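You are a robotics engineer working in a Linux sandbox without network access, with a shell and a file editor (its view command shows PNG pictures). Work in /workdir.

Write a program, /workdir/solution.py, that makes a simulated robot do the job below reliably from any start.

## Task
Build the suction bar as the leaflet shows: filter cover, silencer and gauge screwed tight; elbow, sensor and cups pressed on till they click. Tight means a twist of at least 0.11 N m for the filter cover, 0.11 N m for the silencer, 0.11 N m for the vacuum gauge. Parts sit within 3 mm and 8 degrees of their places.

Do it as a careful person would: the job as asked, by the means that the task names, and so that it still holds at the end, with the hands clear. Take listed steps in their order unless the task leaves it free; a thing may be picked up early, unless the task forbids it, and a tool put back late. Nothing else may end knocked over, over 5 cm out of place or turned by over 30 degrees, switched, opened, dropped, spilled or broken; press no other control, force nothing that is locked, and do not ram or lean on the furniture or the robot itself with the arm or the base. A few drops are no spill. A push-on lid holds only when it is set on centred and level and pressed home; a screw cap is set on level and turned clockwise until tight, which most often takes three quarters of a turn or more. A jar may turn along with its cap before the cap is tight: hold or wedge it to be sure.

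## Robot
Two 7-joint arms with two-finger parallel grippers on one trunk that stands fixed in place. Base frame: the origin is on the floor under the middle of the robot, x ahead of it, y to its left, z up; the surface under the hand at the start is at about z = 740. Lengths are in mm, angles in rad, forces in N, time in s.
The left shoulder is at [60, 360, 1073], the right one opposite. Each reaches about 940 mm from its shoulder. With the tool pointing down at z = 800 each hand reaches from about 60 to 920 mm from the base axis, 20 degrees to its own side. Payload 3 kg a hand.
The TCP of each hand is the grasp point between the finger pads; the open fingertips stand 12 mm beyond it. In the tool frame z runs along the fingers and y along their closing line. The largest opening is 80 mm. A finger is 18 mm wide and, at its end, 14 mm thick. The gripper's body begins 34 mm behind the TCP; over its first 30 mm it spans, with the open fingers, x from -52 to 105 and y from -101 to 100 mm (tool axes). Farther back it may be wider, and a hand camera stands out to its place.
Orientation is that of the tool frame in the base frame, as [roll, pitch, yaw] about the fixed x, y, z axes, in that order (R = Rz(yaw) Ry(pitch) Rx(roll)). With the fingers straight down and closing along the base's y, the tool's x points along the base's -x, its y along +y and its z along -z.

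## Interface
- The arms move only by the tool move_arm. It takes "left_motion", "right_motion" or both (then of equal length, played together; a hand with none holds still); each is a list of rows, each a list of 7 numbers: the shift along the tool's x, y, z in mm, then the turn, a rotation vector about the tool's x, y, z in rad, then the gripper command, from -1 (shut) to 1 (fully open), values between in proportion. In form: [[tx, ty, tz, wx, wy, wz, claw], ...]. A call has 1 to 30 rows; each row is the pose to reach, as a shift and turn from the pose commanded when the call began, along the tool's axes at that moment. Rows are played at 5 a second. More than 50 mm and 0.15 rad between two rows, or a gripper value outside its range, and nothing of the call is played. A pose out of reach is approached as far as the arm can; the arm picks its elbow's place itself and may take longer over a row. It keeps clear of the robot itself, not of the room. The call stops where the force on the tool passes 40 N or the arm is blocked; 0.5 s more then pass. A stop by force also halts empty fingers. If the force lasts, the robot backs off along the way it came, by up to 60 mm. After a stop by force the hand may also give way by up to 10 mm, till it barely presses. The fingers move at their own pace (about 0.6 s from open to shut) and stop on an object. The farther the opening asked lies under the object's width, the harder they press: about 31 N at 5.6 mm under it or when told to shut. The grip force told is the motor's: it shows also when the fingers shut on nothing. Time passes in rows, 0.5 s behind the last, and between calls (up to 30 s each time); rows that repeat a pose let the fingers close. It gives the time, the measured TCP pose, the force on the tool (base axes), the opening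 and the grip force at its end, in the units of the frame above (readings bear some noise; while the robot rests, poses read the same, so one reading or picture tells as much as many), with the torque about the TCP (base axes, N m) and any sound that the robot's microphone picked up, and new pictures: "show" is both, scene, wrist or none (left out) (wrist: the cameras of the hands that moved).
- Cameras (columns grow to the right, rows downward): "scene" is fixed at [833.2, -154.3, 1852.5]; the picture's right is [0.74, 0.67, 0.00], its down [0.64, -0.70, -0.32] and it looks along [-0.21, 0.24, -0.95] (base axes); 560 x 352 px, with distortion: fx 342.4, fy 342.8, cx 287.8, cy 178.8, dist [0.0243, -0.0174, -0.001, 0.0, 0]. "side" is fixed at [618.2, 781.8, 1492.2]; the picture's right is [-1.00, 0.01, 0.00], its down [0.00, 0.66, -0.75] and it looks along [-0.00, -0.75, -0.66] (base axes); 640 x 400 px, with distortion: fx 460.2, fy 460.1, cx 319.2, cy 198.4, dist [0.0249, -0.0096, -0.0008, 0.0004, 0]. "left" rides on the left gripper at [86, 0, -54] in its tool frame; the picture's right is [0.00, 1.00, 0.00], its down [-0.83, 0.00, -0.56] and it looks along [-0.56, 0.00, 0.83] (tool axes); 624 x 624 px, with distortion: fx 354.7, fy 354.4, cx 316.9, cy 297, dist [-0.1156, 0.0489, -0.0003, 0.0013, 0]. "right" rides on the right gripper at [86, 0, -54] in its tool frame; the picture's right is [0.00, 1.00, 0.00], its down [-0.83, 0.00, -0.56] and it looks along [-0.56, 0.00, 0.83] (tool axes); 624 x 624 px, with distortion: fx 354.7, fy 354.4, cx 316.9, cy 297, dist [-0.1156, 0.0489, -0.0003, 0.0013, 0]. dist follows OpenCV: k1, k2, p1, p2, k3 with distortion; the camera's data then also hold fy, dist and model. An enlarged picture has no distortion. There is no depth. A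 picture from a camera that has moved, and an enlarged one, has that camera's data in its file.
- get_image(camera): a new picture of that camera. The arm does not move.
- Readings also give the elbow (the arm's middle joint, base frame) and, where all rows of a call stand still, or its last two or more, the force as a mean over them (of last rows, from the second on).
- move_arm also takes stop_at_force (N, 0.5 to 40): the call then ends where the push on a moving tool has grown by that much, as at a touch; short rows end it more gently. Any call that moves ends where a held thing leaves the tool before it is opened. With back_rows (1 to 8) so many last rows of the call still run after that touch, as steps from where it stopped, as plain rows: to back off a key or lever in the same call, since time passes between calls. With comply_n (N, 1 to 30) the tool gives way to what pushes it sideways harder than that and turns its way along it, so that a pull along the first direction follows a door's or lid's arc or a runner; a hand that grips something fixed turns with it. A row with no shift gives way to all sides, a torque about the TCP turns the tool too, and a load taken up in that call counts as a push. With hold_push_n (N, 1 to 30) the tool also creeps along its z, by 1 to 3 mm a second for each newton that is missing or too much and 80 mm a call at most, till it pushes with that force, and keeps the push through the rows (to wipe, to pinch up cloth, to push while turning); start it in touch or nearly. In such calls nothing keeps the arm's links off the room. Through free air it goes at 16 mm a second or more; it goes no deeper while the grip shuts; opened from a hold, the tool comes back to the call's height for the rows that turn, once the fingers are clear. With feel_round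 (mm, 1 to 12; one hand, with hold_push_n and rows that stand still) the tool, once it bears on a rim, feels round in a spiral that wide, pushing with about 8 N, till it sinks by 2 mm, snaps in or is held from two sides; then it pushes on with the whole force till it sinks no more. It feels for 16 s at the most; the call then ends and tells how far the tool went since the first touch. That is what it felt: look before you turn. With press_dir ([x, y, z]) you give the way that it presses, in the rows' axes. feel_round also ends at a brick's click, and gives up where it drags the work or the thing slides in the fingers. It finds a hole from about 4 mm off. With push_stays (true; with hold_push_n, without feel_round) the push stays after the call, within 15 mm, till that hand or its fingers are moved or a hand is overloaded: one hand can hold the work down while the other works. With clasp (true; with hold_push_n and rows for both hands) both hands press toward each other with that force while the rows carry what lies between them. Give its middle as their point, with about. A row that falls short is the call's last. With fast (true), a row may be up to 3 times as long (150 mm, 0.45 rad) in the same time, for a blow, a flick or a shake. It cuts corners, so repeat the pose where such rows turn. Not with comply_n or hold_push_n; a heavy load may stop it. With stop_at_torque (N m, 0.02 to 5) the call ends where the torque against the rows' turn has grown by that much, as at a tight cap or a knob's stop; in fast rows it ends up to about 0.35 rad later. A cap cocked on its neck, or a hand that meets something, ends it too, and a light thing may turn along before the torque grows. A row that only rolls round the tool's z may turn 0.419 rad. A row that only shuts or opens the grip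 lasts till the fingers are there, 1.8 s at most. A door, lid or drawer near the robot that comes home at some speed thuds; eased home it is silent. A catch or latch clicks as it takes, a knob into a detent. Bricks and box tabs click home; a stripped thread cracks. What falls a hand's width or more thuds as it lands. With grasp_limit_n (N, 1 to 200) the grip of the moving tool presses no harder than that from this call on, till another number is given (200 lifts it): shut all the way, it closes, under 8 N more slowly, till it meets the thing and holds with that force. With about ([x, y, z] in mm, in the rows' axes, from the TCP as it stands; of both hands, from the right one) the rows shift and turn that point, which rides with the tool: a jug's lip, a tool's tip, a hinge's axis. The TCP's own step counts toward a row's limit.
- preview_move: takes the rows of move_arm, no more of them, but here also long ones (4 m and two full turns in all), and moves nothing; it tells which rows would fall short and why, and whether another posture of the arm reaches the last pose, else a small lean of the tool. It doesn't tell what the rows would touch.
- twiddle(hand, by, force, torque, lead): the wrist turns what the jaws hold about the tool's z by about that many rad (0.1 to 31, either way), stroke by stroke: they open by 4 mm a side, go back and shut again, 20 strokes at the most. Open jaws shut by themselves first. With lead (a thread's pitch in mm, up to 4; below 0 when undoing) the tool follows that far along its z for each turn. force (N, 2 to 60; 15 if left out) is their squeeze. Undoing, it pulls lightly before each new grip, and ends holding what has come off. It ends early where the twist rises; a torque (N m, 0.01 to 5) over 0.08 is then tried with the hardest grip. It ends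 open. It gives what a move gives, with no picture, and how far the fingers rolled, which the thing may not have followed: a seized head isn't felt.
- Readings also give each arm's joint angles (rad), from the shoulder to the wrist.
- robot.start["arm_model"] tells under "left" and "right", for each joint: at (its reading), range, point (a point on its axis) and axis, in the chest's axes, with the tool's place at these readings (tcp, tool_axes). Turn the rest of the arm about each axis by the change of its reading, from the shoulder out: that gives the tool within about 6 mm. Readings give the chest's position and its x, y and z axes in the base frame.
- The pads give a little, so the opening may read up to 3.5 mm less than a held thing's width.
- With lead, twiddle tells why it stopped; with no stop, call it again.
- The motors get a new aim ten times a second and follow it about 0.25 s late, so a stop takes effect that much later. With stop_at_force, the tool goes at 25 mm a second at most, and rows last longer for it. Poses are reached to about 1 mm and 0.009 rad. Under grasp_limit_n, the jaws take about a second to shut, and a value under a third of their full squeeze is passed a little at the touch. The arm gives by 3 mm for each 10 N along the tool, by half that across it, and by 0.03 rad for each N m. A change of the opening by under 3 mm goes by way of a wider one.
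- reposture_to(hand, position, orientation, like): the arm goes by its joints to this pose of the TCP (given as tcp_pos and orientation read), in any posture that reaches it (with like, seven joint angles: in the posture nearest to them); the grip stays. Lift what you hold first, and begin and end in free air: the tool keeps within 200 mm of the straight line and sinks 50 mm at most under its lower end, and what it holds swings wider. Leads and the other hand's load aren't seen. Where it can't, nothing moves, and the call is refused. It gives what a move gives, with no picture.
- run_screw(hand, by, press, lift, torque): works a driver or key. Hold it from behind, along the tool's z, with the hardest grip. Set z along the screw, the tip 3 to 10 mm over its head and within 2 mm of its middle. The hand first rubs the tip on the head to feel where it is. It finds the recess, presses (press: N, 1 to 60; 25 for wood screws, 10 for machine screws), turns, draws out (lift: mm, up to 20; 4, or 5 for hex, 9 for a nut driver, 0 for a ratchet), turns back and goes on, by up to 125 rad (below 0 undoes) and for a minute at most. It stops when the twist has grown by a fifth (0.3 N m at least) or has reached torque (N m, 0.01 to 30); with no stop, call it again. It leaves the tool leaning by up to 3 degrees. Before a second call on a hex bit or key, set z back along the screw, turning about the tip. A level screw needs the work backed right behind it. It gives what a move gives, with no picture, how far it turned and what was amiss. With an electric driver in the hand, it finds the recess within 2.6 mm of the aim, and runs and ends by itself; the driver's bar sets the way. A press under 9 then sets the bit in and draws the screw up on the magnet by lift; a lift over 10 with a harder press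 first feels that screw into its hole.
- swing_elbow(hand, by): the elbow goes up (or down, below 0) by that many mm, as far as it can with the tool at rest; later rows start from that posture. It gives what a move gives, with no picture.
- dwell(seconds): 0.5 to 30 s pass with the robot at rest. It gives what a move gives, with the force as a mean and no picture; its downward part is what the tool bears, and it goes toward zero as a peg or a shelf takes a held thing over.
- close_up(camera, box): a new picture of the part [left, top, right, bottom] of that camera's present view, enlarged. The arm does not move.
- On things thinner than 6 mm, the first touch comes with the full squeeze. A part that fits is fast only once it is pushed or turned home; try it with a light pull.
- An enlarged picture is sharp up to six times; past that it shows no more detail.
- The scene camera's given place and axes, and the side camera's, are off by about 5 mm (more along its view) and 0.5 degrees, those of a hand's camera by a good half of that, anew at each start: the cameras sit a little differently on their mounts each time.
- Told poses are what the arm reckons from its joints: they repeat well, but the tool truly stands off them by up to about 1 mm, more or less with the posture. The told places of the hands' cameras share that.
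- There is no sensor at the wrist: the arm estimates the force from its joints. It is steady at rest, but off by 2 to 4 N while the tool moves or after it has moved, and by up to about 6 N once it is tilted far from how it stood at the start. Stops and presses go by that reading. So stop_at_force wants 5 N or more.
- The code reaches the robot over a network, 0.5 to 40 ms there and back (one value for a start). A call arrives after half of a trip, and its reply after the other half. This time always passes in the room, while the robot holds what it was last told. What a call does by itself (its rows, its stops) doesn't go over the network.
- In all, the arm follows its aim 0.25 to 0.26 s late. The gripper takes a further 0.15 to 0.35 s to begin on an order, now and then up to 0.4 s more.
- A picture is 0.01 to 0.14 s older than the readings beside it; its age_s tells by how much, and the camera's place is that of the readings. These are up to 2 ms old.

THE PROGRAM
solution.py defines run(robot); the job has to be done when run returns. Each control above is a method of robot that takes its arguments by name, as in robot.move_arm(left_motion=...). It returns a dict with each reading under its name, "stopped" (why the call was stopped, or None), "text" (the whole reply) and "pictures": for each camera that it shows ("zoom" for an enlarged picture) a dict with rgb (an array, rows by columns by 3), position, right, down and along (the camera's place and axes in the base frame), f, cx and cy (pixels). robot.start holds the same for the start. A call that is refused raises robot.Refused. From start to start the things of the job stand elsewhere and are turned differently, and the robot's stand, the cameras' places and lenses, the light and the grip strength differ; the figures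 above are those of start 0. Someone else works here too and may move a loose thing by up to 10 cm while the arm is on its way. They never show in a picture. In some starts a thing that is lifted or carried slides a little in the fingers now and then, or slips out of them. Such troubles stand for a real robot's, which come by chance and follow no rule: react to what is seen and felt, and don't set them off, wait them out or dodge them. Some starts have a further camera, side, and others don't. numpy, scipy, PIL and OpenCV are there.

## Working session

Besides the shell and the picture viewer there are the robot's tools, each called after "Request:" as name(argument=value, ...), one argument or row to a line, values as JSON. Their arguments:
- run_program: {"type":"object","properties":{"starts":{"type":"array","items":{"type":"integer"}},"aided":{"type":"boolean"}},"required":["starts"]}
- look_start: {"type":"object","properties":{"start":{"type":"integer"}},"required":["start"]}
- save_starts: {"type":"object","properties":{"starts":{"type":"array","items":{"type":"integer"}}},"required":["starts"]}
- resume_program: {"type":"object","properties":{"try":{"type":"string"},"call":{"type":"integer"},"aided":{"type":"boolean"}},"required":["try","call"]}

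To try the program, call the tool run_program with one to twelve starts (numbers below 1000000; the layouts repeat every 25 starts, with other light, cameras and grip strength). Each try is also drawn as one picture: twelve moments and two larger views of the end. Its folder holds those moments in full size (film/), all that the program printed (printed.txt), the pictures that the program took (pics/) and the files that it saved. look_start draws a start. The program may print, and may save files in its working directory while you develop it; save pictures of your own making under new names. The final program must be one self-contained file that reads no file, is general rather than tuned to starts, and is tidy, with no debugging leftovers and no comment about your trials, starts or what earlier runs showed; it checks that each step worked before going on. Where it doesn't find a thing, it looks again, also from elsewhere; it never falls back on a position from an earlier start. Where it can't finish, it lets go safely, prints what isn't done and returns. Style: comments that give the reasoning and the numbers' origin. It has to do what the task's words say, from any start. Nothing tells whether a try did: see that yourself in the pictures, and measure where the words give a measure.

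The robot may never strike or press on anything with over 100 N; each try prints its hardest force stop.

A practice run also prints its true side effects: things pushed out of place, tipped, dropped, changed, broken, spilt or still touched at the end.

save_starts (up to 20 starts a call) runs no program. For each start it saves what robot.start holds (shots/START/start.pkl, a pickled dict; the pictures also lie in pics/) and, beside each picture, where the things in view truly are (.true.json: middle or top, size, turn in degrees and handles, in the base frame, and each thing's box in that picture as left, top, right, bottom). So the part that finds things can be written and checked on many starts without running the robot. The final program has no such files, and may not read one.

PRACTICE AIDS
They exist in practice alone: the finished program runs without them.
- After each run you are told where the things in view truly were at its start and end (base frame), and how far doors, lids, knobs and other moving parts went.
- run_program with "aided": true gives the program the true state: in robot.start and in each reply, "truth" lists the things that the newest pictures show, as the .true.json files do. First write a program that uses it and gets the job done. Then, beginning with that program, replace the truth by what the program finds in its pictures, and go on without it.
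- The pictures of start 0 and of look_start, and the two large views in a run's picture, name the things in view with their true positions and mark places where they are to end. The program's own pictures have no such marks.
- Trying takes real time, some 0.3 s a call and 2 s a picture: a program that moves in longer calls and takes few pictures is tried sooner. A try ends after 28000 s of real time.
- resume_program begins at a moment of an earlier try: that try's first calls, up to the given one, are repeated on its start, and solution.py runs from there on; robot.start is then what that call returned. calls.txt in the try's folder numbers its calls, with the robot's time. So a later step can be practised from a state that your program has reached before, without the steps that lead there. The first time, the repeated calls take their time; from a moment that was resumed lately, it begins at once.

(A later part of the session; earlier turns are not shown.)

Request:
run_program(
  starts=[224,206,207,208,209,210,211,212],
  aided=true,
)

```text
start 224: the program ran to its end; ended at 527 s after 299 calls; force stops 0; side effects: none; picture: runs/043_start224/film.png
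truly, at the start (base frame, mm): coil spring middle [763.0, 372.0, 763.0], turned -80.0 degrees; brass bush middle [772.0, 321.0, 757.0], turned -80.0 degrees; coil spring middle [808.0, 380.0, 763.0], turned -80.0 degrees; brass bush middle [817.0, 329.0, 757.0], turned -80.0 degrees; coil spring middle [853.0, 388.0, 763.0], turned -80.0 degrees; brass bush middle [862.0, 337.0, 757.0], turned -80.0 degrees; coil spring middle [898.0, 396.0, 763.0], turned -80.0 degrees; brass bush middle [907.0, 345.0, 757.0], turned -80.0 degrees; white filter middle [640.0, 193.0, 761.0], turned -90.0 degrees; ejector cartridge middle [641.0, 73.0, 766.0], turned -90.0 degrees; suction cup middle [708.0, -206.0, 765.0], turned -93.0 degrees; suction cup middle [798.0, -210.0, 765.0], turned -93.0 degrees; suction cup middle [704.0, -283.0, 765.0], turned -93.0 degrees; suction cup middle [794.0, -288.0, 765.0], turned -93.0 degrees; air elbow middle [639.0, 259.0, 763.0], turned -90.0 degrees; filter cover middle [640.0, 133.0, 769.0], turned -90.0 degrees
truly, at the end (base frame, mm): coil spring middle [835.0, 185.0, 789.0], turned -91.0 degrees; brass bush middle [834.0, 186.0, 813.0], turned -91.0 degrees; coil spring middle [834.0, 96.0, 789.0], turned -99.0 degrees; brass bush middle [834.0, 95.0, 813.0], turned -100.0 degrees; coil spring middle [834.0, 5.0, 789.0], turned -86.0 degrees; brass bush middle [834.0, 5.0, 813.0], turned -100.0 degrees; coil spring middle [835.0, -86.0, 789.0], turned -103.0 degrees; brass bush middle [834.0, -86.0, 813.0], turned -115.0 degrees; white filter middle [788.0, 132.0, 793.0], turned -120.0 degrees; ejector cartridge middle [788.0, 50.0, 788.0], turned -90.0 degrees; suction cup middle [708.0, -206.0, 765.0], turned -93.0 degrees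; suction cup middle [798.0, -210.0, 765.0], turned -93.0 degrees; suction cup middle [704.0, -283.0, 765.0], turned -93.0 degrees; suction cup middle [794.0, -288.0, 765.0], turned -93.0 degrees; air elbow middle [639.0, 259.0, 763.0], turned -90.0 degrees; filter cover middle [788.0, 132.0, 792.0], turned 104.0 degrees
Trouble with the spring: the left hand was stopped on its way (stopped in row 8 (left hand): the held thing left the tool; the commanded pose is now the measured one).
Trouble with the bush: the left hand was stopped on its way (stopped in row 4 (left hand): the held thing left the tool; the commanded pose is now the measured one).
Stopped: _() takes 3 positional arguments but 4 were given.
Not fitted: filter cover, silencer, gauge, sensor, elbow, cup, cup, cup, cup.

start 206: the program ran to its end; ended at 551 s after 329 calls; force stops 0; side effects: none; picture: runs/043_start206/film.png
truly, at the start (base frame, mm): coil spring middle [701.0, 435.0, 763.0], turned -120.0 degrees; brass bush middle [676.0, 389.0, 757.0], turned -120.0 degrees; coil spring middle [741.0, 412.0, 763.0], turned -120.0 degrees; brass bush middle [716.0, 367.0, 757.0], turned -120.0 degrees; coil spring middle [781.0, 389.0, 763.0], turned -120.0 degrees; brass bush middle [756.0, 344.0, 757.0], turned -120.0 degrees; coil spring middle [821.0, 366.0, 763.0], turned -120.0 degrees; brass bush middle [796.0, 321.0, 757.0], turned -120.0 degrees; white filter middle [642.0, 109.0, 761.0], turned -92.0 degrees; ejector cartridge middle [639.0, -10.0, 766.0], turned -92.0 degrees; suction cup middle [750.0, -213.0, 765.0], turned -103.0 degrees; suction cup middle [837.0, -234.0, 765.0], turned -103.0 degrees; suction cup middle [732.0, -289.0, 765.0],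 turned -103.0 degrees; suction cup middle [820.0, -310.0, 765.0], turned -103.0 degrees; air elbow middle [644.0, 175.0, 763.0], turned -92.0 degrees; filter cover middle [640.0, 50.0, 769.0], turned -92.0 degrees
truly, at the end (base frame, mm): coil spring middle [834.0, 185.0, 789.0], turned -140.0 degrees; brass bush middle [834.0, 185.0, 813.0], turned -100.0 degrees; coil spring middle [835.0, 95.0, 789.0], turned -140.0 degrees; brass bush middle [834.0, 95.0, 813.0], turned -140.0 degrees; coil spring middle [834.0, 4.0, 789.0], turned -149.0 degrees; brass bush middle [834.0, 4.0, 813.0], turned -139.0 degrees; coil spring middle [833.0, -86.0, 789.0], turned 149.0 degrees; brass bush middle [834.0, -86.0, 813.0], turned -118.0 degrees; white filter middle [788.0, 132.0, 793.0], turned -148.0 degrees; ejector cartridge middle [788.0, 50.0, 788.0], turned -92.0 degrees; suction cup middle [750.0, -213.0, 765.0], turned -103.0 degrees; suction cup middle [837.0, -234.0, 765.0], turned -103.0 degrees; suction cup middle [732.0, -289.0, 765.0], turned -103.0 degrees; suction cup middle [820.0, -310.0, 765.0], turned -103.0 degrees; air elbow middle [644.0, 175.0, 763.0], turned -92.0 degrees; filter cover middle [788.0, 132.0, 792.0], turned 105.0 degrees
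Trouble with the bush: the left hand was stopped on its way (stopped in row 4 (left hand): the held thing left the tool; the commanded pose is now the measured one).
Trouble with the bush: the left hand was stopped on its way (stopped in row 14 (left hand): the held thing left the tool; the commanded pose is now the measured one).
Trouble with the bush: the left hand was stopped on its way (stopped in row 9 (left hand): the held thing left the tool; the commanded pose is now the measured one).
Stopped: _() takes 3 positional arguments but 4 were given.
Not fitted: filter cover, silencer, gauge, sensor, elbow, cup, cup, cup, cup.

start 207: the program ran to its end; ended at 421 s after 258 calls; force stops 0; side effects: none; picture: runs/043_start207/film.png
truly, at the start (base frame, mm): coil spring middle [738.0, 324.0, 763.0], turned -70.0 degrees; brass bush middle [756.0, 276.0, 757.0], turned -70.0 degrees; coil spring middle [782.0, 340.0, 763.0], turned -70.0 degrees; brass bush middle [799.0, 291.0, 757.0], turned -70.0 degrees; coil spring middle [825.0, 356.0, 763.0], turned -70.0 degrees; brass bush middle [843.0, 307.0, 757.0], turned -70.0 degrees; coil spring middle [868.0, 372.0, 763.0], turned -70.0 degrees; brass bush middle [886.0, 323.0, 757.0], turned -70.0 degrees; white filter middle [663.0, 105.0, 761.0], turned -89.0 degrees; ejector cartridge middle [666.0, -15.0, 766.0], turned -89.0 degrees; suction cup middle [836.0, -223.0, 765.0], turned -86.0 degrees; suction cup middle [925.0, -217.0, 765.0], turned -86.0 degrees; suction cup middle [841.0, -301.0, 765.0], turned -86.0 degrees; suction cup middle [931.0, -295.0, 765.0], turned -86.0 degrees; air elbow middle [662.0, 171.0, 763.0], turned -89.0 degrees; filter cover middle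 [665.0, 45.0, 769.0], turned -89.0 degrees
truly, at the end (base frame, mm): coil spring middle [834.0, 185.0, 789.0], turned -80.0 degrees; brass bush middle [834.0, 185.0, 813.0], turned -60.0 degrees; coil spring middle [834.0, 96.0, 789.0], turned -90.0 degrees; brass bush middle [834.0, 95.0, 813.0], turned -70.0 degrees; coil spring middle [834.0, 4.0, 789.0], turned -120.0 degrees; brass bush middle [834.0, 5.0, 813.0], turned -100.0 degrees; coil spring middle [834.0, -86.0, 789.0], turned -100.0 degrees; brass bush middle [834.0, -86.0, 813.0], turned -146.0 degrees; white filter middle [788.0, 131.0, 793.0], turned -80.0 degrees; ejector cartridge middle [788.0, 50.0, 788.0], turned -90.0 degrees; suction cup middle [836.0, -223.0, 765.0], turned -86.0 degrees; suction cup middle [925.0, -217.0, 765.0], turned -86.0 degrees; suction cup middle [841.0, -301.0, 765.0], turned -86.0 degrees; suction cup middle [931.0, -295.0, 765.0], turned -86.0 degrees; air elbow middle [662.0, 171.0, 763.0], turned -89.0 degrees; filter cover middle [788.0, 132.0, 792.0], turned 115.0 degrees
Stopped: _() takes 3 positional arguments but 4 were given.
Not fitted: filter cover, silencer, gauge, sensor, elbow, cup, cup, cup, cup.

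start 208: the program ran to its end; ended at 415 s after 260 calls; force stops 0; side effects: none; picture: runs/043_start208/film.png
truly, at the start (base frame, mm): coil spring middle [666.0, 378.0, 763.0], turned -84.0 degrees; brass bush middle [671.0, 326.0, 757.0], turned -84.0 degrees; coil spring middle [712.0, 383.0, 763.0], turned -84.0 degrees; brass bush middle [717.0, 331.0, 757.0], turned -84.0 degrees; coil spring middle [757.0, 388.0, 763.0], turned -84.0 degrees; brass bush middle [763.0, 336.0, 757.0], turned -84.0 degrees; coil spring middle [803.0, 393.0, 763.0], turned -84.0 degrees; brass bush middle [809.0, 341.0, 757.0], turned -84.0 degrees; white filter middle [677.0, 159.0, 761.0], turned -84.0 degrees; ejector cartridge middle [690.0, 39.0, 766.0], turned -84.0 degrees; suction cup middle [735.0, -259.0, 765.0], turned -86.0 degrees; suction cup middle [825.0, -253.0, 765.0], turned -86.0 degrees; suction cup middle [741.0, -337.0, 765.0], turned -86.0 degrees; suction cup middle [830.0, -331.0, 765.0], turned -86.0 degrees; air elbow middle [669.0, 224.0, 763.0], turned -84.0 degrees; filter cover middle [683.0, 99.0, 769.0], turned -84.0 degrees
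truly, at the end (base frame, mm): coil spring middle [833.0, 186.0, 789.0], turned -93.0 degrees; brass bush middle [834.0, 185.0, 813.0], turned -93.0 degrees; coil spring middle [833.0, 95.0, 789.0], turned -103.0 degrees; brass bush middle [834.0, 95.0, 813.0], turned -104.0 degrees; coil spring middle [833.0, 4.0, 789.0], turned -114.0 degrees; brass bush middle [834.0, 4.0, 813.0], turned -104.0 degrees; coil spring middle [833.0, -87.0, 789.0], turned -113.0 degrees; brass bush middle [834.0, -86.0, 813.0], turned -124.0 degrees; white filter middle [788.0, 131.0, 793.0], turned -124.0 degrees; ejector cartridge middle [788.0, 50.0, 788.0], turned -93.0 degrees; suction cup middle [735.0, -259.0, 765.0], turned -86.0 degrees; suction cup middle [825.0, -253.0, 765.0], turned -86.0 degrees; suction cup middle [741.0, -337.0, 765.0], turned -86.0 degrees; suction cup middle [830.0, -331.0, 765.0], turned -86.0 degrees; air elbow middle [669.0, 224.0, 763.0], turned -84.0 degrees; filter cover middle [788.0, 132.0, 792.0], turned 120.0 degrees
Stopped: _() takes 3 positional arguments but 4 were given.
Not fitted: filter cover, silencer, gauge, sensor, elbow, cup, cup, cup, cup.

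start 209: the program ran to its end; ended at 413 s after 257 calls; force stops 0; side effects: none; picture: runs/043_start209/film.png
truly, at the start (base frame, mm): coil spring middle [667.0, 421.0, 763.0], turned -109.0 degrees; brass bush middle [650.0, 372.0, 757.0], turned -109.0 degrees; coil spring middle [711.0, 406.0, 763.0], turned -109.0 degrees; brass bush middle [693.0, 357.0, 757.0], turned -109.0 degrees; coil spring middle [754.0, 391.0, 763.0], turned -109.0 degrees; brass bush middle [737.0, 342.0, 757.0], turned -109.0 degrees; coil spring middle [797.0, 376.0, 763.0], turned -109.0 degrees; brass bush middle [780.0, 326.0, 757.0], turned -109.0 degrees; white filter middle [712.0, 178.0, 761.0], turned -92.0 degrees; ejector cartridge middle [709.0, 58.0, 766.0], turned -92.0 degrees; suction cup middle [781.0, -219.0, 765.0], turned -91.0 degrees; suction cup middle [871.0, -221.0, 765.0], turned -91.0 degrees; suction cup middle [780.0, -297.0, 765.0], turned -91.0 degrees; suction cup middle [870.0, -299.0, 765.0], turned -91.0 degrees; air elbow middle [714.0, 244.0, 763.0], turned -92.0 degrees; filter cover middle [710.0, 118.0, 769.0], turned -92.0 degrees
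truly, at the end (base frame, mm): coil spring middle [834.0, 185.0, 789.0], turned -130.0 degrees; brass bush middle [834.0, 185.0, 813.0], turned -110.0 degrees; coil spring middle [834.0, 96.0, 789.0], turned -129.0 degrees; brass bush middle [834.0, 95.0, 813.0], turned -129.0 degrees; coil spring middle [835.0, 5.0, 789.0], turned -119.0 degrees; brass bush middle [834.0, 4.0, 813.0], turned -139.0 degrees; coil spring middle [834.0, -86.0, 789.0], turned 150.0 degrees; brass bush middle [834.0, -86.0, 813.0], turned -149.0 degrees; white filter middle [788.0, 132.0, 793.0], turned -122.0 degrees; ejector cartridge middle [788.0, 50.0, 788.0], turned -91.0 degrees; suction cup middle [781.0, -219.0, 765.0], turned -91.0 degrees; suction cup middle [871.0, -221.0, 765.0], turned -91.0 degrees; suction cup middle [780.0, -297.0, 765.0], turned -91.0 degrees; suction cup middle [870.0, -299.0, 765.0], turned -91.0 degrees; air elbow middle [714.0, 244.0, 763.0], turned -92.0 degrees; filter cover middle [788.0, 132.0, 792.0], turned 102.0 degrees
Stopped: _() takes 3 positional arguments but 4 were given.
Not fitted: filter cover, silencer, gauge, sensor, elbow, cup, cup, cup, cup.

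start 210: the program ran to its end; ended at 487 s after 275 calls; force stops 0; side effects: none; picture: runs/043_start210/film.png
truly, at the start (base frame, mm): coil spring middle [765.0, 359.0, 763.0], turned -90.0 degrees; brass bush middle [765.0, 307.0, 757.0], turned -90.0 degrees; coil spring middle [811.0, 359.0, 763.0], turned -90.0 degrees; brass bush middle [811.0, 307.0, 757.0], turned -90.0 degrees; coil spring middle [857.0, 359.0, 763.0], turned -90.0 degrees; brass bush middle [857.0, 307.0, 757.0], turned -90.0 degrees; coil spring middle [903.0, 360.0, 763.0], turned -90.0 degrees; brass bush middle [903.0, 308.0, 757.0], turned -90.0 degrees; white filter middle [666.0, 161.0, 761.0], turned -97.0 degrees; ejector cartridge middle [651.0, 42.0, 766.0], turned -97.0 degrees; suction cup middle [657.0, -243.0, 765.0], turned -89.0 degrees; suction cup middle [747.0, -242.0, 765.0], turned -89.0 degrees; suction cup middle [658.0, -321.0, 765.0], turned -89.0 degrees; suction cup middle [748.0, -320.0, 765.0], turned -89.0 degrees; air elbow middle [674.0, 227.0, 763.0], turned -97.0 degrees; filter cover middle [658.0, 102.0, 769.0], turned -97.0 degrees
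truly, at the end (base frame, mm): coil spring middle [834.0, 185.0, 789.0], turned -100.0 degrees; brass bush middle [834.0, 186.0, 813.0], turned -89.0 degrees; coil spring middle [834.0, 96.0, 789.0], turned -77.0 degrees; brass bush middle [834.0, 95.0, 813.0], turned -120.0 degrees; coil spring middle [834.0, 5.0, 789.0], turned -109.0 degrees; brass bush middle [834.0, 5.0, 813.0], turned -119.0 degrees; coil spring middle [833.0, -85.0, 789.0], turned -87.0 degrees; brass bush middle [834.0, -86.0, 813.0], turned -130.0 degrees; white filter middle [787.0, 132.0, 793.0], turned -128.0 degrees; ejector cartridge middle [788.0, 50.0, 788.0], turned -97.0 degrees; suction cup middle [657.0, -243.0, 765.0], turned -89.0 degrees; suction cup middle [747.0, -242.0, 765.0], turned -89.0 degrees; suction cup middle [658.0, -321.0, 765.0], turned -89.0 degrees; suction cup middle [748.0, -320.0, 765.0], turned -89.0 degrees; air elbow middle [674.0, 227.0, 763.0], turned -97.0 degrees; filter cover middle [788.0, 132.0, 792.0], turned 106.0 degrees
Trouble with the spring: the left hand was stopped on its way (stopped in row 9 (left hand): the held thing left the tool; the commanded pose is now the measured one).
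Stopped: _() takes 3 positional arguments but 4 were given.
Not fitted: filter cover, silencer, gauge, sensor, elbow, cup, cup, cup, cup.

start 211: the program ran to its end; ended at 458 s after 284 calls; force stops 0; side effects: none; picture: runs/043_start211/film.png
truly, at the start (base frame, mm): coil spring middle [736.0, 424.0, 763.0], turned -116.0 degrees; brass bush middle [713.0, 377.0, 757.0], turned -116.0 degrees; coil spring middle [777.0, 403.0, 763.0], turned -116.0 degrees; brass bush middle [754.0, 357.0, 757.0], turned -116.0 degrees; coil spring middle [818.0, 383.0, 763.0], turned -116.0 degrees; brass bush middle [795.0, 336.0, 757.0], turned -116.0 degrees; coil spring middle [859.0, 363.0, 763.0], turned -116.0 degrees; brass bush middle [836.0, 316.0, 757.0], turned -116.0 degrees; white filter middle [665.0, 154.0, 761.0], turned -104.0 degrees; ejector cartridge middle [637.0, 37.0, 766.0], turned -104.0 degrees; suction cup middle [668.0, -234.0, 765.0], turned -95.0 degrees; suction cup middle [757.0, -242.0, 765.0], turned -95.0 degrees; suction cup middle [661.0, -312.0, 765.0], turned -95.0 degrees; suction cup middle [750.0, -320.0, 765.0], turned -95.0 degrees; air elbow middle [681.0, 218.0, 763.0], turned -104.0 degrees; filter cover middle [651.0, 96.0, 769.0], turned -104.0 degrees
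truly, at the end (base frame, mm): coil spring middle [834.0, 186.0, 789.0], turned -136.0 degrees; brass bush middle [834.0, 186.0, 813.0], turned -127.0 degrees; coil spring middle [834.0, 95.0, 789.0], turned -136.0 degrees; brass bush middle [834.0, 95.0, 813.0], turned -136.0 degrees; coil spring middle [834.0, 5.0, 789.0], turned -156.0 degrees; brass bush middle [834.0, 5.0, 813.0], turned -136.0 degrees; brass bush middle [834.0, -86.0, 813.0], turned 37.0 degrees; white filter middle [788.0, 132.0, 793.0], turned -127.0 degrees; ejector cartridge middle [788.0, 50.0, 788.0], turned -94.0 degrees; suction cup middle [668.0, -234.0, 765.0], turned -95.0 degrees; suction cup middle [757.0, -242.0, 765.0], turned -95.0 degrees; suction cup middle [661.0, -312.0, 765.0], turned -95.0 degrees; suction cup middle [750.0, -320.0, 765.0], turned -95.0 degrees; air elbow middle [681.0, 218.0, 763.0], turned -104.0 degrees; filter cover middle [788.0, 132.0, 792.0], turned 100.0 degrees; silencer middle [623.0, -21.0, 767.0], turned -104.0 degrees
Trouble with the bush: it does not go onto its seat.
Stopped: _() takes 3 positional arguments but 4 were given.
Not fitted: filter cover, silencer, gauge, sensor, elbow, cup, cup, cup, cup.

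start 212: the program ran to its end; ended at 402 s after 256 calls; force stops 0; side effects: none; picture: runs/043_start212/film.png
truly, at the start (base frame, mm): coil spring middle [686.0, 402.0, 763.0], turned -104.0 degrees; brass bush middle [673.0, 352.0, 757.0], turned -104.0 degrees; coil spring middle [731.0, 391.0, 763.0], turned -104.0 degrees; brass bush middle [718.0, 340.0, 757.0], turned -104.0 degrees; coil spring middle [775.0, 379.0, 763.0], turned -104.0 degrees; brass bush middle [762.0, 329.0, 757.0], turned -104.0 degrees; coil spring middle [820.0, 368.0, 763.0], turned -104.0 degrees; brass bush middle [807.0, 317.0, 757.0], turned -104.0 degrees; white filter middle [641.0, 164.0, 761.0], turned -96.0 degrees; ejector cartridge middle [628.0, 45.0, 766.0], turned -96.0 degrees; suction cup middle [710.0, -245.0, 765.0], turned -111.0 degrees; suction cup middle [794.0, -277.0, 765.0], turned -111.0 degrees; suction cup middle [682.0, -318.0, 765.0], turned -111.0 degrees; suction cup middle [766.0, -350.0, 765.0], turned -111.0 degrees; air elbow middle [648.0, 230.0, 763.0], turned -96.0 degrees; filter cover middle [635.0, 104.0, 769.0], turned -96.0 degrees
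truly, at the end (base frame, mm): coil spring middle [835.0, 185.0, 789.0], turned -126.0 degrees; brass bush middle [834.0, 185.0, 813.0], turned -115.0 degrees; coil spring middle [834.0, 95.0, 789.0], turned -124.0 degrees; brass bush middle [834.0, 95.0, 813.0], turned -116.0 degrees; coil spring middle [834.0, 5.0, 789.0], turned -125.0 degrees; brass bush middle [834.0, 4.0, 813.0], turned -125.0 degrees; coil spring middle [834.0, -86.0, 789.0], turned -135.0 degrees; brass bush middle [834.0, -86.0, 813.0], turned -135.0 degrees; white filter middle [788.0, 132.0, 793.0], turned -128.0 degrees; ejector cartridge middle [788.0, 50.0, 788.0], turned -96.0 degrees; suction cup middle [710.0, -245.0, 765.0], turned -111.0 degrees; suction cup middle [794.0, -277.0, 765.0], turned -111.0 degrees; suction cup middle [682.0, -318.0, 765.0], turned -111.0 degrees; suction cup middle [766.0, -350.0, 765.0], turned -111.0 degrees; air elbow middle [648.0, 230.0, 763.0], turned -96.0 degrees; filter cover middle [788.0, 132.0, 792.0], turned 110.0 degrees
Stopped: _() takes 3 positional arguments but 4 were given.
Not fitted: filter cover, silencer, gauge, sensor, elbow, cup, cup, cup, cup.
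```

```bash
cd /workdir && ls && cat mk.sh && cat tmp/hold.py && python tmp/sum.py '043*' | head -80
```

```text
mk.sh
pics
runs
shots
solution.py
src
start0
tmp
#!/bin/bash
# mk.sh [tail files]: join the sources into solution.py
cd /workdir
python - "$@" <<'PY'
import sys,glob
s='\n\n\n'.join(open(f).read().strip('\n') for f in sorted(glob.glob('src/[a-z]_*.py')))+'\n'
for f in sys.argv[1:]: s+=open(f).read()
open('solution.py','w').write(s); compile(s,'solution.py','exec'); print(s.count('\n'),'lines')
PY
@_wrap(Job, 'screw')
def _(f, job, seat, home):
    f(job, seat, home); h = job.grasp.hand
    if seat.kind is SILENCER:
        for c in job.robot.start['pictures']: job.robot.get_image(camera=c)
    y = lambda: [t['yaw'] for t in h.reply.get('truth') or [] if _short(seat.kind) in t['name']]
    op = job.grasp.width + PLAY; h.jaws(op); a = y(); s = h.stance_of(h.aim); first, last = longest_stroke(h, s, op, job.bench.obstacles())
    s[3] = first; h.roll_to(s); h.jaws(0, grasp_limit_n=22); s[3] -= 1.0; h.roll_to(s, 0.2); h.jaws(op)
    _log('  HOLDS', _short(seat.kind), *a, '->', *y())
043_206 snaps 0 [329  551] END cpu 132 MB 455 60:R-spring0.53 85:H-spring0.71 99:STOP(the held thing left the tool) 99:T 111:I-bush0.91 135:THUD 135:STOP(the held thing left the tool) 135:T 153:I-bush0.87 194:THUD 194:STOP(the held thing left the tool) 194:T 211:I-bush0.90 254:B0.67
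043_207 snaps 0 [258  421] END cpu 99 MB 399 57:S-springT0.54 184:B0.67
043_208 snaps 0 [260  415] END cpu 113 MB 410 82:R-spring0.50 91:H-spring0.69 106:B0.61 186:B0.61
043_209 snaps 0 [257  412] END cpu 100 MB 408 181:B0.63
043_210 snaps 0 [275  486] END cpu 174 MB 430 49:THUD 49:STOP(the held thing left the tool) 49:T 63:I-spri0.52 98:R-spring0.48 105:B0.61 106:H-spring0.67 106:ERR-H-spring[-1.4 -0.6 -2.7] 202:B0.63
043_211 snaps 0 [284  457] END cpu 119 MB 419 59:R-spring0.50 84:H-spring0.69 161:T 165:down
043_212 snaps 0 [256  402] END cpu 98 MB 415 
043_224 snaps 0 [299  526] END cpu 147 MB 419 66:STOP(the held thing left the tool) 66:T 81:I-spri0.56 100:R-spring0.51 109:ERR-H-spring[-0.5 0.8 -3.] 171:STOP(the held thing left the tool) 171:T 182:I-bush0.89
```

```bash
cd /workdir && wc -l src/* && cat src/g_job.py
```

```text
   246 src/a_geom.py
   212 src/b_models.py
   471 src/c_vision.py
   223 src/d_hand.py
   229 src/e_plan.py
   312 src/f_bench.py
   325 src/g_job.py
  2018 total
# ------------------------------------------------------------------- the job

HOVER = 10.0   # a held part waits this far over its seat while both are measured
TOUCH = 10.0   # N; well over the 2 to 4 N by which the force reading drifts in a move
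PRESS = 25.0   # N; the pads begin to slide on a part at about this push
TWIST = 0.3    # N m; the 0.11 asked for, and the 0.19 by which the reading may wander in a turn
ATTEMPTS = 12  # for each part; setting it down for a better hold counts as one
REPEATS = 4    # the very same trouble so many times over is taken to be past curing


class Job:
    """The steps of the work."""

    def __init__(self, robot):
        self.robot, self.bench = robot, Bench(robot)
        self.grasp = None  # from the moment a hand goes for a part till it has let go of it

    def check_hold(self):
        if not self.grasp.firm:
            raise Trouble(f"it is not in the fingers, which are {self.grasp.hand.width:.0f} mm apart")

    def pick(self, grasp, destination):
        """Go to a part, look where exactly it is, and grip it."""
        bench, hand, part = self.bench, grasp.hand, grasp.part
        bench.lose(part)  # in case anything goes amiss from here on
        self.grasp = grasp
        hand.opening, hand.latched = grasp.opening, False
        bench.go(hand, raised(grasp.stance, 50))
        if part.seat is None:
            bench.relocate(hand, part)
            grasp = self.plan(part, destination, [hand], rough=not grasp.square)
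            if grasp is None:
                bench.loose.append(part)
                raise Trouble(f"the {hand.name} hand has no room to take it")
            self.grasp, hand.opening = grasp, grasp.opening
        change = grasp.stance - hand.stance
        if norm(change[:2]) > 6 or norm(change[3:]) > 0.25:
            bench.go(hand, raised(grasp.stance, 50))
        bench.failed.append(grasp.stance)  # till it proves good
        # Beside a fallen part the fingertips may meet the table, so the last bit is slow.
        touched = (hand.move(raised(grasp.stance, 45)) or hand.move(raised(grasp.stance, 3), stop_at_force=TOUCH)
                   or hand.move(grasp.stance, pace=1.6, stop_at_force=TOUCH))
        if hand.stance[2] > grasp.stance[2] + 3:
            raise Trouble("the hand does not get down to it")
        if touched:
            hand.move(raised(hand.stance, 1))
        hand.jaws(0)
        self.check_hold()
        bench.failed.pop()
        # The pads have drawn the part to the middle between them.
        held = inverse(hand.T) @ tool_pose(grasp.stance) @ grasp.held
        grasp.held = pose((0, grasp.held[1, 3] - held[1, 3], 0)) @ held
        if part.seat is None:
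            hand.move(raised(hand.stance, 25), pace=13)
            self.check_hold()

    def carry(self, stance):
        bench, grasp = self.bench, self.grasp
        hanging = norm(apply(grasp.held, grasp.part.kind.shape.cloud) - PINCH * UP).max()
        bench.go(grasp.hand, stance, hanging=hanging, via=bench.by_the_front(grasp.hand.stance, stance))
        self.check_hold()

    def let_go(self):
        grasp, self.grasp = self.grasp, None
        hand = grasp.hand
        hand.jaws(max(grasp.width + PLAY, hand.opening or hand.width + PLAY), grasp_limit_n=200)
        hand.move(raised(hand.stance, 40), pace=15)

    def set_down(self, *berths):
        """Put the held part on the first of the berths that will do, else on any, to be taken again from there."""
        bench, grasp = self.bench, self.grasp
        hand, obstacles = grasp.hand, bench.obstacles()
        if grasp.square:
            bench.measure_held(grasp)
        stances = (easiest(hand, onto_table(berth)(grasp), grasp.width + PLAY, obstacles, hand.stance)[1]
                   for berth in [*berths, *bench.berths(grasp.part)])
        stance = next((stance for stance in stances if stance is not None), None)
        if stance is None:
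            raise Trouble("there is no place to set it down")
        self.carry(raised(stance, 50))  # over anything that may have been put there meanwhile
        if not hand.move(raised(stance, 6), stop_at_force=TOUCH):
            hand.move(raised(stance, -3), pace=2, stop_at_force=0.7 * TOUCH)
        self.check_hold()
        part = Part(grasp.part.kind, grasp.carried)
        self.let_go()
        if part.upset or not grasp.square:
            bench.trail[part.kind] = [part.middle]
            bench.identify(part)
        else:
            bench.loose.append(part)

    def set_on(self, seat):
        """Bring the held part over its seat, line it up by sight and lower it. Gives the seat as seen."""
        bench, grasp = self.bench, self.grasp
        hand, obstacles = grasp.hand, bench.obstacles()
        opening = grasp.width + PLAY
        _, stance = easiest(hand, onto_seat(seat, bench.bar)(grasp), opening, obstacles, hand.stance)
        if stance is None:
            raise Trouble("as it sits in the fingers, it cannot be brought to its seat")
        if grasp.part.seat is seat:
            stance = hand.stance
        else:
            if seat.joint == "screw":
                stance[3], _ = longest_stroke(hand, stance, opening, obstacles)
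            self.carry(raised(stance, seat.way + HOVER - seat.drop))
        for trial in range(3):
            home = bench.local_bar(grasp) @ pose((*seat.at, seat.home))
            bench.measure_held(grasp)
            stances = hand.unwound(placings(seat.kind, grasp.held, home, stance[3:4]))
            stance = stances[np.abs(stances[:, 3] - stance[3]).argmin()]
            if easiest(hand, [(0, [raised(stance, seat.drop + 2)])], opening, obstacles, stance)[1] is None:
                raise Trouble("it has moved too far in the fingers")
            if grasp.part.seat is None:
                hand.move(raised(stance, seat.way + 4))
            # A slim part may swing in the pads if it is rubbed on a rim, so it is first measured again.
            if self.lower(seat, stance, may_feel=trial > 0 or seat.joint != "slide"):
                grasp.part.seat = seat
                return home
            grasp.part.seat = None
            hand.move(raised(stance, seat.way + HOVER), pace=5, stop_at_force=PRESS)
            self.check_hold()
        raise Trouble("it does not go onto its seat")

    def lower(self, seat, stance, may_feel):
        """Lower the held part toward the stance that has it home. Gives whether it has gone on."""
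        hand, thread = self.grasp.hand, THREAD_TURNS * seat.lead

        def short():
            return hand.stance[2] - stance[2]

        def down_to(height, pace, force):
            here = hand.stance_of(hand.aim)
            return hand.move(raised(here, min(0, stance[2] + height - here[2])), pace=pace, stop_at_force=force)

        # A stop takes effect 0.25 s late, so the rim is met slowly.
        stopped = down_to(seat.way - 7, 1.5, TOUCH)
        if seat.joint == "screw":
            if not stopped:
                down_to(thread - 1.5, 3, TOUCH)
            stopped = short() > thread + 2.5
        if stopped and may_feel and not hand.latched:
            self.check_hold()
            hand.feel(TOUCH)
        if seat.joint == "slide" and short() < seat.way - 3:
            down_to(seat.drop, 5, TOUCH + 4)
        # The arm gives 3 mm for each 10 N, so to press it aims beyond the place.
        for force in (TOUCH + 4, PRESS):
            if seat.joint == "click" and not hand.latched and short() < seat.way - 2:
                down_to(-0.4 * force, 2, force)
        self.check_hold()
        return {"slide": short() < seat.way - 8, "screw": short() < thread + 2.5, "click": hand.latched}[seat.joint]

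    def ease_off(self, seat):
        """Slacken the grip on a part that has clicked while bearing on it, as a sudden release may jolt it loose."""
        hand = self.grasp.hand
        hand.move(raised(hand.stance, seat.drop), pace=2.5)
        hand.jaws(0, grasp_limit_n=3)

    def screw(self, seat, home):
        """Turn the part that has been set on clockwise, stroke by stroke, till it is tight."""
        hand, opening = self.grasp.hand, self.grasp.width + PLAY
        whole, turned, stops = 2 * np.pi * THREAD_TURNS, 0.0, 0

        def on_thread(heading, turned):
            left = seat.lead * max(0, whole - turned) / (2 * np.pi)
            return np.array([*apply(home, (seat.kind.pinches[0].height + left) * UP), heading, 0])

        first, last = longest_stroke(hand, on_thread(0, whole), opening, self.bench.obstacles())
        hand.jaws(opening)
        hand.move(on_thread(first, 0))
        while turned < whole + 12:
            running = turned < whole - 0.2
            if hand.opening:
                # The pads spare the thread like a clutch: they slip at 0.2 N m under 15 N, at 0.5 under 30 N.
                hand.jaws(0, grasp_limit_n=15 if running else 30)
                self.check_hold()
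            start = hand.stance[3]
            if running:
                end = max(last, start - (whole - turned))
                hand.roll_to(raised(on_thread(end, turned + start - end), -0.7))
            elif stops < 2:
                # One stop may be a stray reading; two at the same angle are the end of the thread.
                stopped = hand.roll_to(on_thread(last, whole), pace=0.1, stop_at_torque=TWIST)
                stops = 0 if not stopped else stops + 1 if start - hand.stance[3] < 0.25 else 1
            else:
                # After a stop the arm eases back by some 0.07 rad, so the last turn is one without a stop.
                hand.roll_to(on_thread(start - 0.3, whole), pace=0.06)
                stops += 1
            if "crack" in hand.heard:
                raise Trouble("its thread cracked")
            if stops > 2:
                return
            turned += start - hand.stance[3]
            if running or hand.stance[3] - last < 0.6:
                hand.jaws(opening)
                if hand.roll_to(on_thread(first, turned)):
                    raise Trouble("the open hand touched something as it turned back")
        raise Trouble("it does not get tight")

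    def check_seat(self, hand, seat, fastened):
        """Look whether a seat's part is in its place; if it does not seem so, look again from the side."""
        bench = self.bench
        part = bench.inspect(hand, seat)
        if not bench.in_place(part):
            bench.gaze(hand, seat.kind.middle(bench.home(seat)), 170, turn=1.2)
            part = bench.inspect(hand, seat)
        if fastened and bench.in_place(part):
            bench.fitted[seat] = part
        elif part:
            bench.loose.append(part)

    def plan(self, part, destination, hands, rough=False):
        obstacles = self.bench.obstacles(part)
        return best_grasp(grasps_of(hands, part, obstacles, rough), destination, obstacles)

    def plan_detour(self, part, seat):
        """A grasp and a berth for a part, such that from there it can go to its seat or be tipped up further."""
        bench = self.bench
        obstacles, berths = bench.obstacles(part), [berth for berth in bench.berths(part) if berth.upset <= part.upset]
        grasps = grasps_of(bench.hands, part, obstacles, rough=True)
        for berth in berths:
            grasp = best_grasp(grasps, onto_table(berth), obstacles)
            if grasp:
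                onward = grasps_of(bench.hands, berth, obstacles)
                better = [onto_table(other) for other in berths if other.upset < berth.upset]
                if any(best_grasp(onward, to, obstacles) for to in [onto_seat(seat, bench.bar), *better]):
                    return grasp, berth
        bench.lose(part)
        raise Trouble("no hand can take it where it lies")

    def attempt(self, seat):
        """Fit a part to a seat or, where no hold allows that, put it where one does."""
        bench, destination = self.bench, onto_seat(seat, self.bench.bar)
        parts = [part for part in bench.loose if part.kind is seat.kind]
        if not parts:
            raise Trouble("it is nowhere to be seen")
        # What is half on, or has fallen, comes first, as it may be in the way.
        parts = [part for part in parts if part.seat is seat] or [part for part in parts if part.upset] or parts
        # The nearer parts go first, as the farther seats need the lean that reaches the farther parts.
        grasp = min(filter(None, (self.plan(part, destination, bench.hands) for part in parts)),
                    key=lambda grasp: grasp.cost + grasp.stance[0] / 100, default=None)
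        if grasp is None:
            grasp, berth = self.plan_detour(parts[0], seat)
            self.pick(grasp, onto_table(berth))
            self.set_down(berth)
            return
        self.pick(grasp, destination)
        home = self.set_on(seat)
        if seat.joint == "screw":
            self.screw(seat, home)
        if seat.joint == "click":
            self.ease_off(seat)
        self.let_go()
        self.check_seat(grasp.hand, seat, fastened=seat.joint != "click" or grasp.hand.latched)
        if seat not in bench.fitted:
            raise Trouble("it is not fast in its place")

    def empty_hand(self):
        """Break off a step without dropping anything."""
        bench, grasp = self.bench, self.grasp
        hand, part = grasp.hand, grasp.part
        # A move ends where the part leaves the fingers.
        bench.trail[part.kind] = [part.middle if hand.opening else hand.stance[:3]]
        if grasp.firm and part.seat is None:
            try:
                self.set_down()
            except Trouble:
                if grasp.firm:
                    hand.move(raised(hand.stance, bench.table - hand.stance[2]), stop_at_force=TOUCH)
        if self.grasp:
            self.let_go()

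    def recover(self, seat):
        """After trouble: empty the hand and, if it was at the seat, see what is on that."""
        hand = self.grasp.hand
        self.empty_hand()
        if norm(hand.stance[:2] - self.bench.home(seat)[:2, 3]) < 20:
            self.check_seat(hand, seat, fastened=seat.joint == "slide")

    def complete(self, seat):
        """Keep at a seat till it has its part, as the later steps build on it."""
        bench, kind, troubles = self.bench, seat.kind, Counter()
        for number in range(ATTEMPTS):
            try:
                if self.grasp:
                    self.recover(seat)
                if bench.missing(kind):
                    bench.search(kind, fallen=number > 0)
                if seat not in bench.fitted:
                    self.attempt(seat)
            except (Trouble, self.robot.Refused) as trouble:
                print(f"Trouble with the {kind.name}: {trouble}.")
                troubles[str(trouble)] += 1
            if seat in bench.fitted:
                bench.failed.clear()
                return
            if REPEATS in troubles.values():
                break
        raise Trouble(f"the {kind.name} could not be fitted")

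    def build(self):
        try:
            self.bench.survey(height=230)
        except (Trouble, self.robot.Refused) as trouble:
            print(f"Looking again from higher up: {trouble}.")
            self.bench.survey(height=300)
        for seat in SEATS:
            self.complete(seat)

    def withdraw(self):
        if self.grasp:
            self.empty_hand()
        for hand in self.bench.hands:
            self.bench.park(hand)


def run(robot):
    job = Job(robot)
    for step in (job.build, job.withdraw):
        try:
            step()
        except Exception as trouble:  # whatever it is, the hands have to be emptied and cleared
            print(f"Stopped: {trouble}.")
    undone = [seat.kind.name for seat in SEATS if seat not in job.bench.fitted]
    print(f"Not fitted: {', '.join(undone)}." if undone else "The suction bar is built.")
```

```bash
cd /workdir && cat tmp/rg.sh; ls runs | tail -10; W=230 tmp/rg.sh 043_211 138 200 | head -120
```

```text
#!/bin/bash
# rg.sh run from to
awk -F'[][ ]+' -v a=$2 -v b=$3 '$2>=a && $2<=b' /workdir/runs/${1/_/_start}/log.txt | grep -vE "${X:-spot}" | sed -E "s/ +/ /g; s/\[ /[/g; s/^\[([0-9]+) [0-9.]+\]/\1/; s/ Mz [-0-9.]+//; s/, 'press_dir[^}]*//; s/'//g; s/the force on the tool changed by as much as was asked/F/; s/stop_at_/@/" | cut -c1-${W:-170}
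042_start204
042_start205
043_start206
043_start207
043_start208
043_start209
043_start210
043_start211
043_start212
043_start224
138 SEATED bush True q 0.94 [-0.3 0. -0.3] tilt 0.3 TRUE d [-0.2 -0.1 1. ] tilt 0 vs 0
138 == SEAT 7 bush
138 PLAN left cost 9.1 [836.7 317.3 760.1] [-180. 36.] w 20+14 uplean 36
139 mv l 10 [834.7 317.8 814. ] yaw -0.01 F [1.7 -1.2 1.8] J3 -0.01 w 34.2 0.1 
140 RELOC bush 0.84 [836.4 315.6 756.8] [-0.3 -1.8 0.6 0. 0. 0.8] TRUE d [-0.4 0.4 0.2] tilt 0 vs 0
141 mv l 1 [834.3 315.9 809.7] yaw -0.00 F [1.8 -2. 0.9] J3 -0.02 w 34.2 0.0 
142 mv l 1 [834.1 315.2 767.2] yaw 0.01 F [4.1 -0.7 2.3] J3 -0.06 w 34.2 0.0 {@force: 10.0} 
143 mv l 2 [834.4 315.3 764.5] yaw 0.01 F [3.4 -0.2 3. ] J3 -0.06 w 34.2 0.1 {@force: 10.0} 
144 mv l 1 [834.4 315.3 764.4] yaw 0.01 F [3.2 0.1 3.3] J3 -0.06 w 18.9 34.9 
145 mv l 2 [834.6 315.4 789.9] yaw 0.01 F [3.6 0.6 0.4] J3 -0.05 w 18.9 35.0 
146 mv l 20 [833.1 -84.2 858.4] yaw -0.52 F [2.2 1.2 1. ] J3 0.22 w 18.9 35.2 
147 LBAR q 0.73 [0.3 0.6 -1. 0. 0.6 0. ]
148 HELD bush tool d [0.4 0.3 0.4] swing 0.1 q 0.99 1s TRUE d [-0.2 0.8 0.3] tilt 0 vs 0
149 mv l 1 [834. -84.5 854.3] yaw -0.52 F [1.2 -0.2 1.6] J3 0.22 w 18.9 34.6 
150 mv l 8 [833.2 -85. 848.2] yaw -0.52 F [-3.2 1.2 8.6] J3 0.22 w 18.9 35.2 {@force: 10.0} 
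151 mv l 4 [833.1 -84.3 859.5] yaw -0.52 F [0.9 0.9 1.4] J3 0.22 w 18.9 35.0 {@force: 25.0} 
152 LBAR q 0.72 [0.2 0.1 -1. 0. 0.5 0. ]
153 HELD bush tool d [-0. -0. -0.] swing 0.0 q 0.99 1s TRUE d [-0.2 0.8 1.2] tilt 0 vs 0
154 mv l 1 [833. -84.5 853.6] yaw -0.52 F [1.4 1.3 1.6] J3 0.22 w 18.9 34.6 
155 mv l 8 [832.8 -84.9 847.8] yaw -0.52 F [-3. 1.9 9.2] J3 0.22 w 18.9 34.7 {@force: 10.0} 
156 mv l 4 [833. -84.7 859.1] yaw -0.52 F [2.6 1.9 0.1] J3 0.22 w 18.9 34.7 {@force: 25.0} 
157 LBAR q 0.73 [0.6 0.2 -1. 0. 0.7 0. ]
158 HELD bush tool d [0. 0. -0.] swing 0.0 q 0.99 1s TRUE d [0.9 0.2 0.6] tilt 0 vs 0
159 mv l 1 [833.7 -84.7 854.1] yaw -0.52 F [3. 0.7 1.6] J3 0.22 w 18.9 34.9 
160 mv l 8 [833. -85. 848.1] yaw -0.52 F [-0.9 2.6 9.1] J3 0.22 w 18.9 35.6 {@force: 10.0} 
161 mv l 4 [833. -84.5 859.4] yaw -0.52 F [1.6 0.6 1.3] J3 0.23 w 18.9 35.1 {@force: 25.0} 
161 TROUBLE it does not go onto its seat
162 HELD bush tool d [-0. 0. -0.] swing 0.0 q 0.99 1s TRUE d [-0.1 1. 0.3] tilt 0 vs 0
163 mv l 9 [700.5 -9.2 806.5] yaw -0.30 F [2.8 0.5 0.3] J3 -0.30 w 18.9 34.7 
164 mv l 1 [700.4 -9.4 761.4] yaw -0.30 F [1.8 -0.3 2.1] J3 -0.32 w 18.9 34.5 {@force: 10.0} 
165 mv l 5 [700.7 -9.4 756.7] yaw -0.30 F [3.6 -0.1 2.6] J3 -0.33 w 18.9 35.7 {@force: 7.0} STOP F 
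165 DOWN [703.1 -10.4 749. ] s0 [-197.1 36.4]
166 mv l 1 [700.6 -8.9 756.7] yaw -0.30 F [3.9 -1. 3.1] J3 -0.32 w 26.9 0.1 {grasp_limit_n: 200} 
167 mv l 3 [701. -9. 795.9] yaw -0.30 F [3.6 -1.8 0.4] J3 -0.29 w 26.9 0.1 
167 == SEAT 7 bush
167 PLAN right cost 1.7 [703.1 -10.4 753. ] [0. 12.] w 20+14 uplean 12
168 mv l 15 [560.8 478.3 984.6] yaw 0.46 F [3. -0.7 2.3] J3 -0.23 w 26.9 0.1 
169 mv r 25 [704.9 -11.1 807.3] yaw 3.14 F [1. 0.7 -0.1] J3 -0.01 w 34.2 0.1 
170 RELOC bush 0.92 [702. -9.2 750.1] [-1.1 1.1 1.1 -0.2 0.1 20.1] TRUE d [-0. -0.8 -1.1] tilt 0 vs 0
171 mv r 1 [703.3 -9.3 803. ] yaw 3.14 F [1.7 1. 1.1] J3 -0.01 w 34.2 0.0 
172 mv r 1 [703.5 -9.2 760.5] yaw 3.14 F [-0.8 1.3 1.5] J3 -0.00 w 34.2 0.1 {@force: 10.0} 
173 mv r 2 [703.4 -9.2 758.3] yaw 3.14 F [-0.9 0.8 1.5] J3 -0.00 w 34.2 0.0 {@force: 10.0} 
174 mv r 1 [703.3 -9.1 758.2] yaw 3.14 F [-1.3 0.8 1.7] J3 -0.00 w 18.9 34.8 
175 mv r 2 [703.4 -9.6 783.1] yaw 3.14 F [-1. -0.4 0.4] J3 -0.00 w 18.9 35.2 
176 mv r 26 [833.8 -86.1 864.8] yaw -0.18 F [-1.3 0.4 1.2] J3 0.31 w 18.9 34.8 
177 mv r 1 [834. -86.2 859.3] yaw -0.18 F [-0.6 1.2 1.2] J3 0.30 w 18.9 35.0 
178 LBAR q 0.84 [0. 0.1 -0. -0.1 0. 0. ]
179 HELD bush tool d [-0.3 0.1 1. ] swing -0.0 q 0.98 1s TRUE d [-0.2 0.6 -0.2] tilt 0 vs 0
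180 mv r 1 [832.9 -85.1 854.8] yaw -0.17 F [-0.5 0.1 1.1] J3 0.30 w 18.9 35.2 
181 mv r 8 [832.7 -85.2 843.2] yaw -0.17 F [-1. 2.8 1.9] J3 0.30 w 18.9 35.1 {@force: 10.0} 
182 mv r 5 [832.9 -85.9 823.9] yaw -0.17 F [-2.7 1.8 2.7] J3 0.29 w 18.9 34.9 {@force: 14.0} 
182 SET foot-home [0.2 -0.4 1.9] [170. 12.2]
183 mv r 1 [832.8 -85.7 823.7] yaw -0.17 F [-2.3 1. 2.9] J3 0.30 w 27.1 0.1 {grasp_limit_n: 200} 
184 mv r 3 [833.3 -85.7 862.7] yaw -0.17 F [-2.2 1.7 0.1] J3 0.31 w 27.1 0.1 
185 SEATED bush True q 0.92 [-0.6 -1.2 -0.2] tilt 0.1 TRUE d [0.1 0.5 1. ] tilt 0 vs 0
185 == SEAT 8 filter
185 PLAN left cost 0.2 [665.2 153.8 766.1] [-150. 0.] w 20+14 uplean 0
186 mv r 13 [560. -480.8 983.3] yaw -0.74 F [-0.6 1.2 0.4] J3 0.26 w 27.1 0.1 
187 mv l 11 [665.8 154.7 820.3] yaw 0.53 F [-0.4 0.8 1.4] J3 -0.06 w 33.8 0.1 
188 RELOC filter 0.80 [665.4 155. 760.2] [0.2 1.2 0.1 0. 0. 1.4] TRUE d [-0.4 -1. 0.8] tilt 0 vs 0
189 mv l 1 [664.8 155.4 815.6] yaw 0.53 F [-0.6 0.4 1.4] J3 -0.06 w 33.8 0.1 
190 mv l 1 [665.5 155.4 773.6] yaw 0.53 F [1.3 0.7 3.7] J3 -0.04 w 33.8 0.0 {@force: 10.0} 
191 mv l 2 [665.5 155.3 770.7] yaw 0.53 F [0.9 0.4 3.6] J3 -0.04 w 33.8 0.1 {@force: 10.0} 
192 mv l 1 [665.5 155.3 770.7] yaw 0.53 F [1. 0.6 3.1] J3 -0.04 w 18.9 35.0 
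193 mv l 2 [665.7 156.2 796.1] yaw 0.53 F [2.3 0.2 1.2] J3 -0.04 w 18.9 35.3 
194 mv l 8 [788.3 133.2 827.1] yaw 0.18 F [1.8 -0.8 0.3] J3 0.02 w 18.9 34.9 
195 LBAR q 0.80 [-0.1 0.3 -0.6 0.2 0.1 -0. ]
196 HELD filter tool d [-0.3 0.7 -0.6] swing -0.0 q 0.91 1s TRUE d [0.1 0.3 0.8] tilt 2 vs 1
197 mv l 1 [787.7 133.5 818.6] yaw 0.18 F [1.7 -0.2 1.6] J3 0.02 w 18.9 34.7 
198 mv l 8 [787.8 133. 808.7] yaw 0.18 F [2.4 -2.1 2.4] J3 0.03 w 18.9 34.9 {@force: 10.0} 
199 mv l 2 [787.8 132.8 802.7] yaw 0.18 F [4.1 -0.9 3.9] J3 0.03 w 18.9 34.6 {@force: 14.0} 
199 SET foot-home [0.5 -0.7 2.1] [-169.8 0.1]
200 mv l 1 [787. 133.3 801.9] yaw 0.18 F [1. 0.8 2.8] J3 0.03 w 27.1 0.1 {grasp_limit_n: 200} 
```

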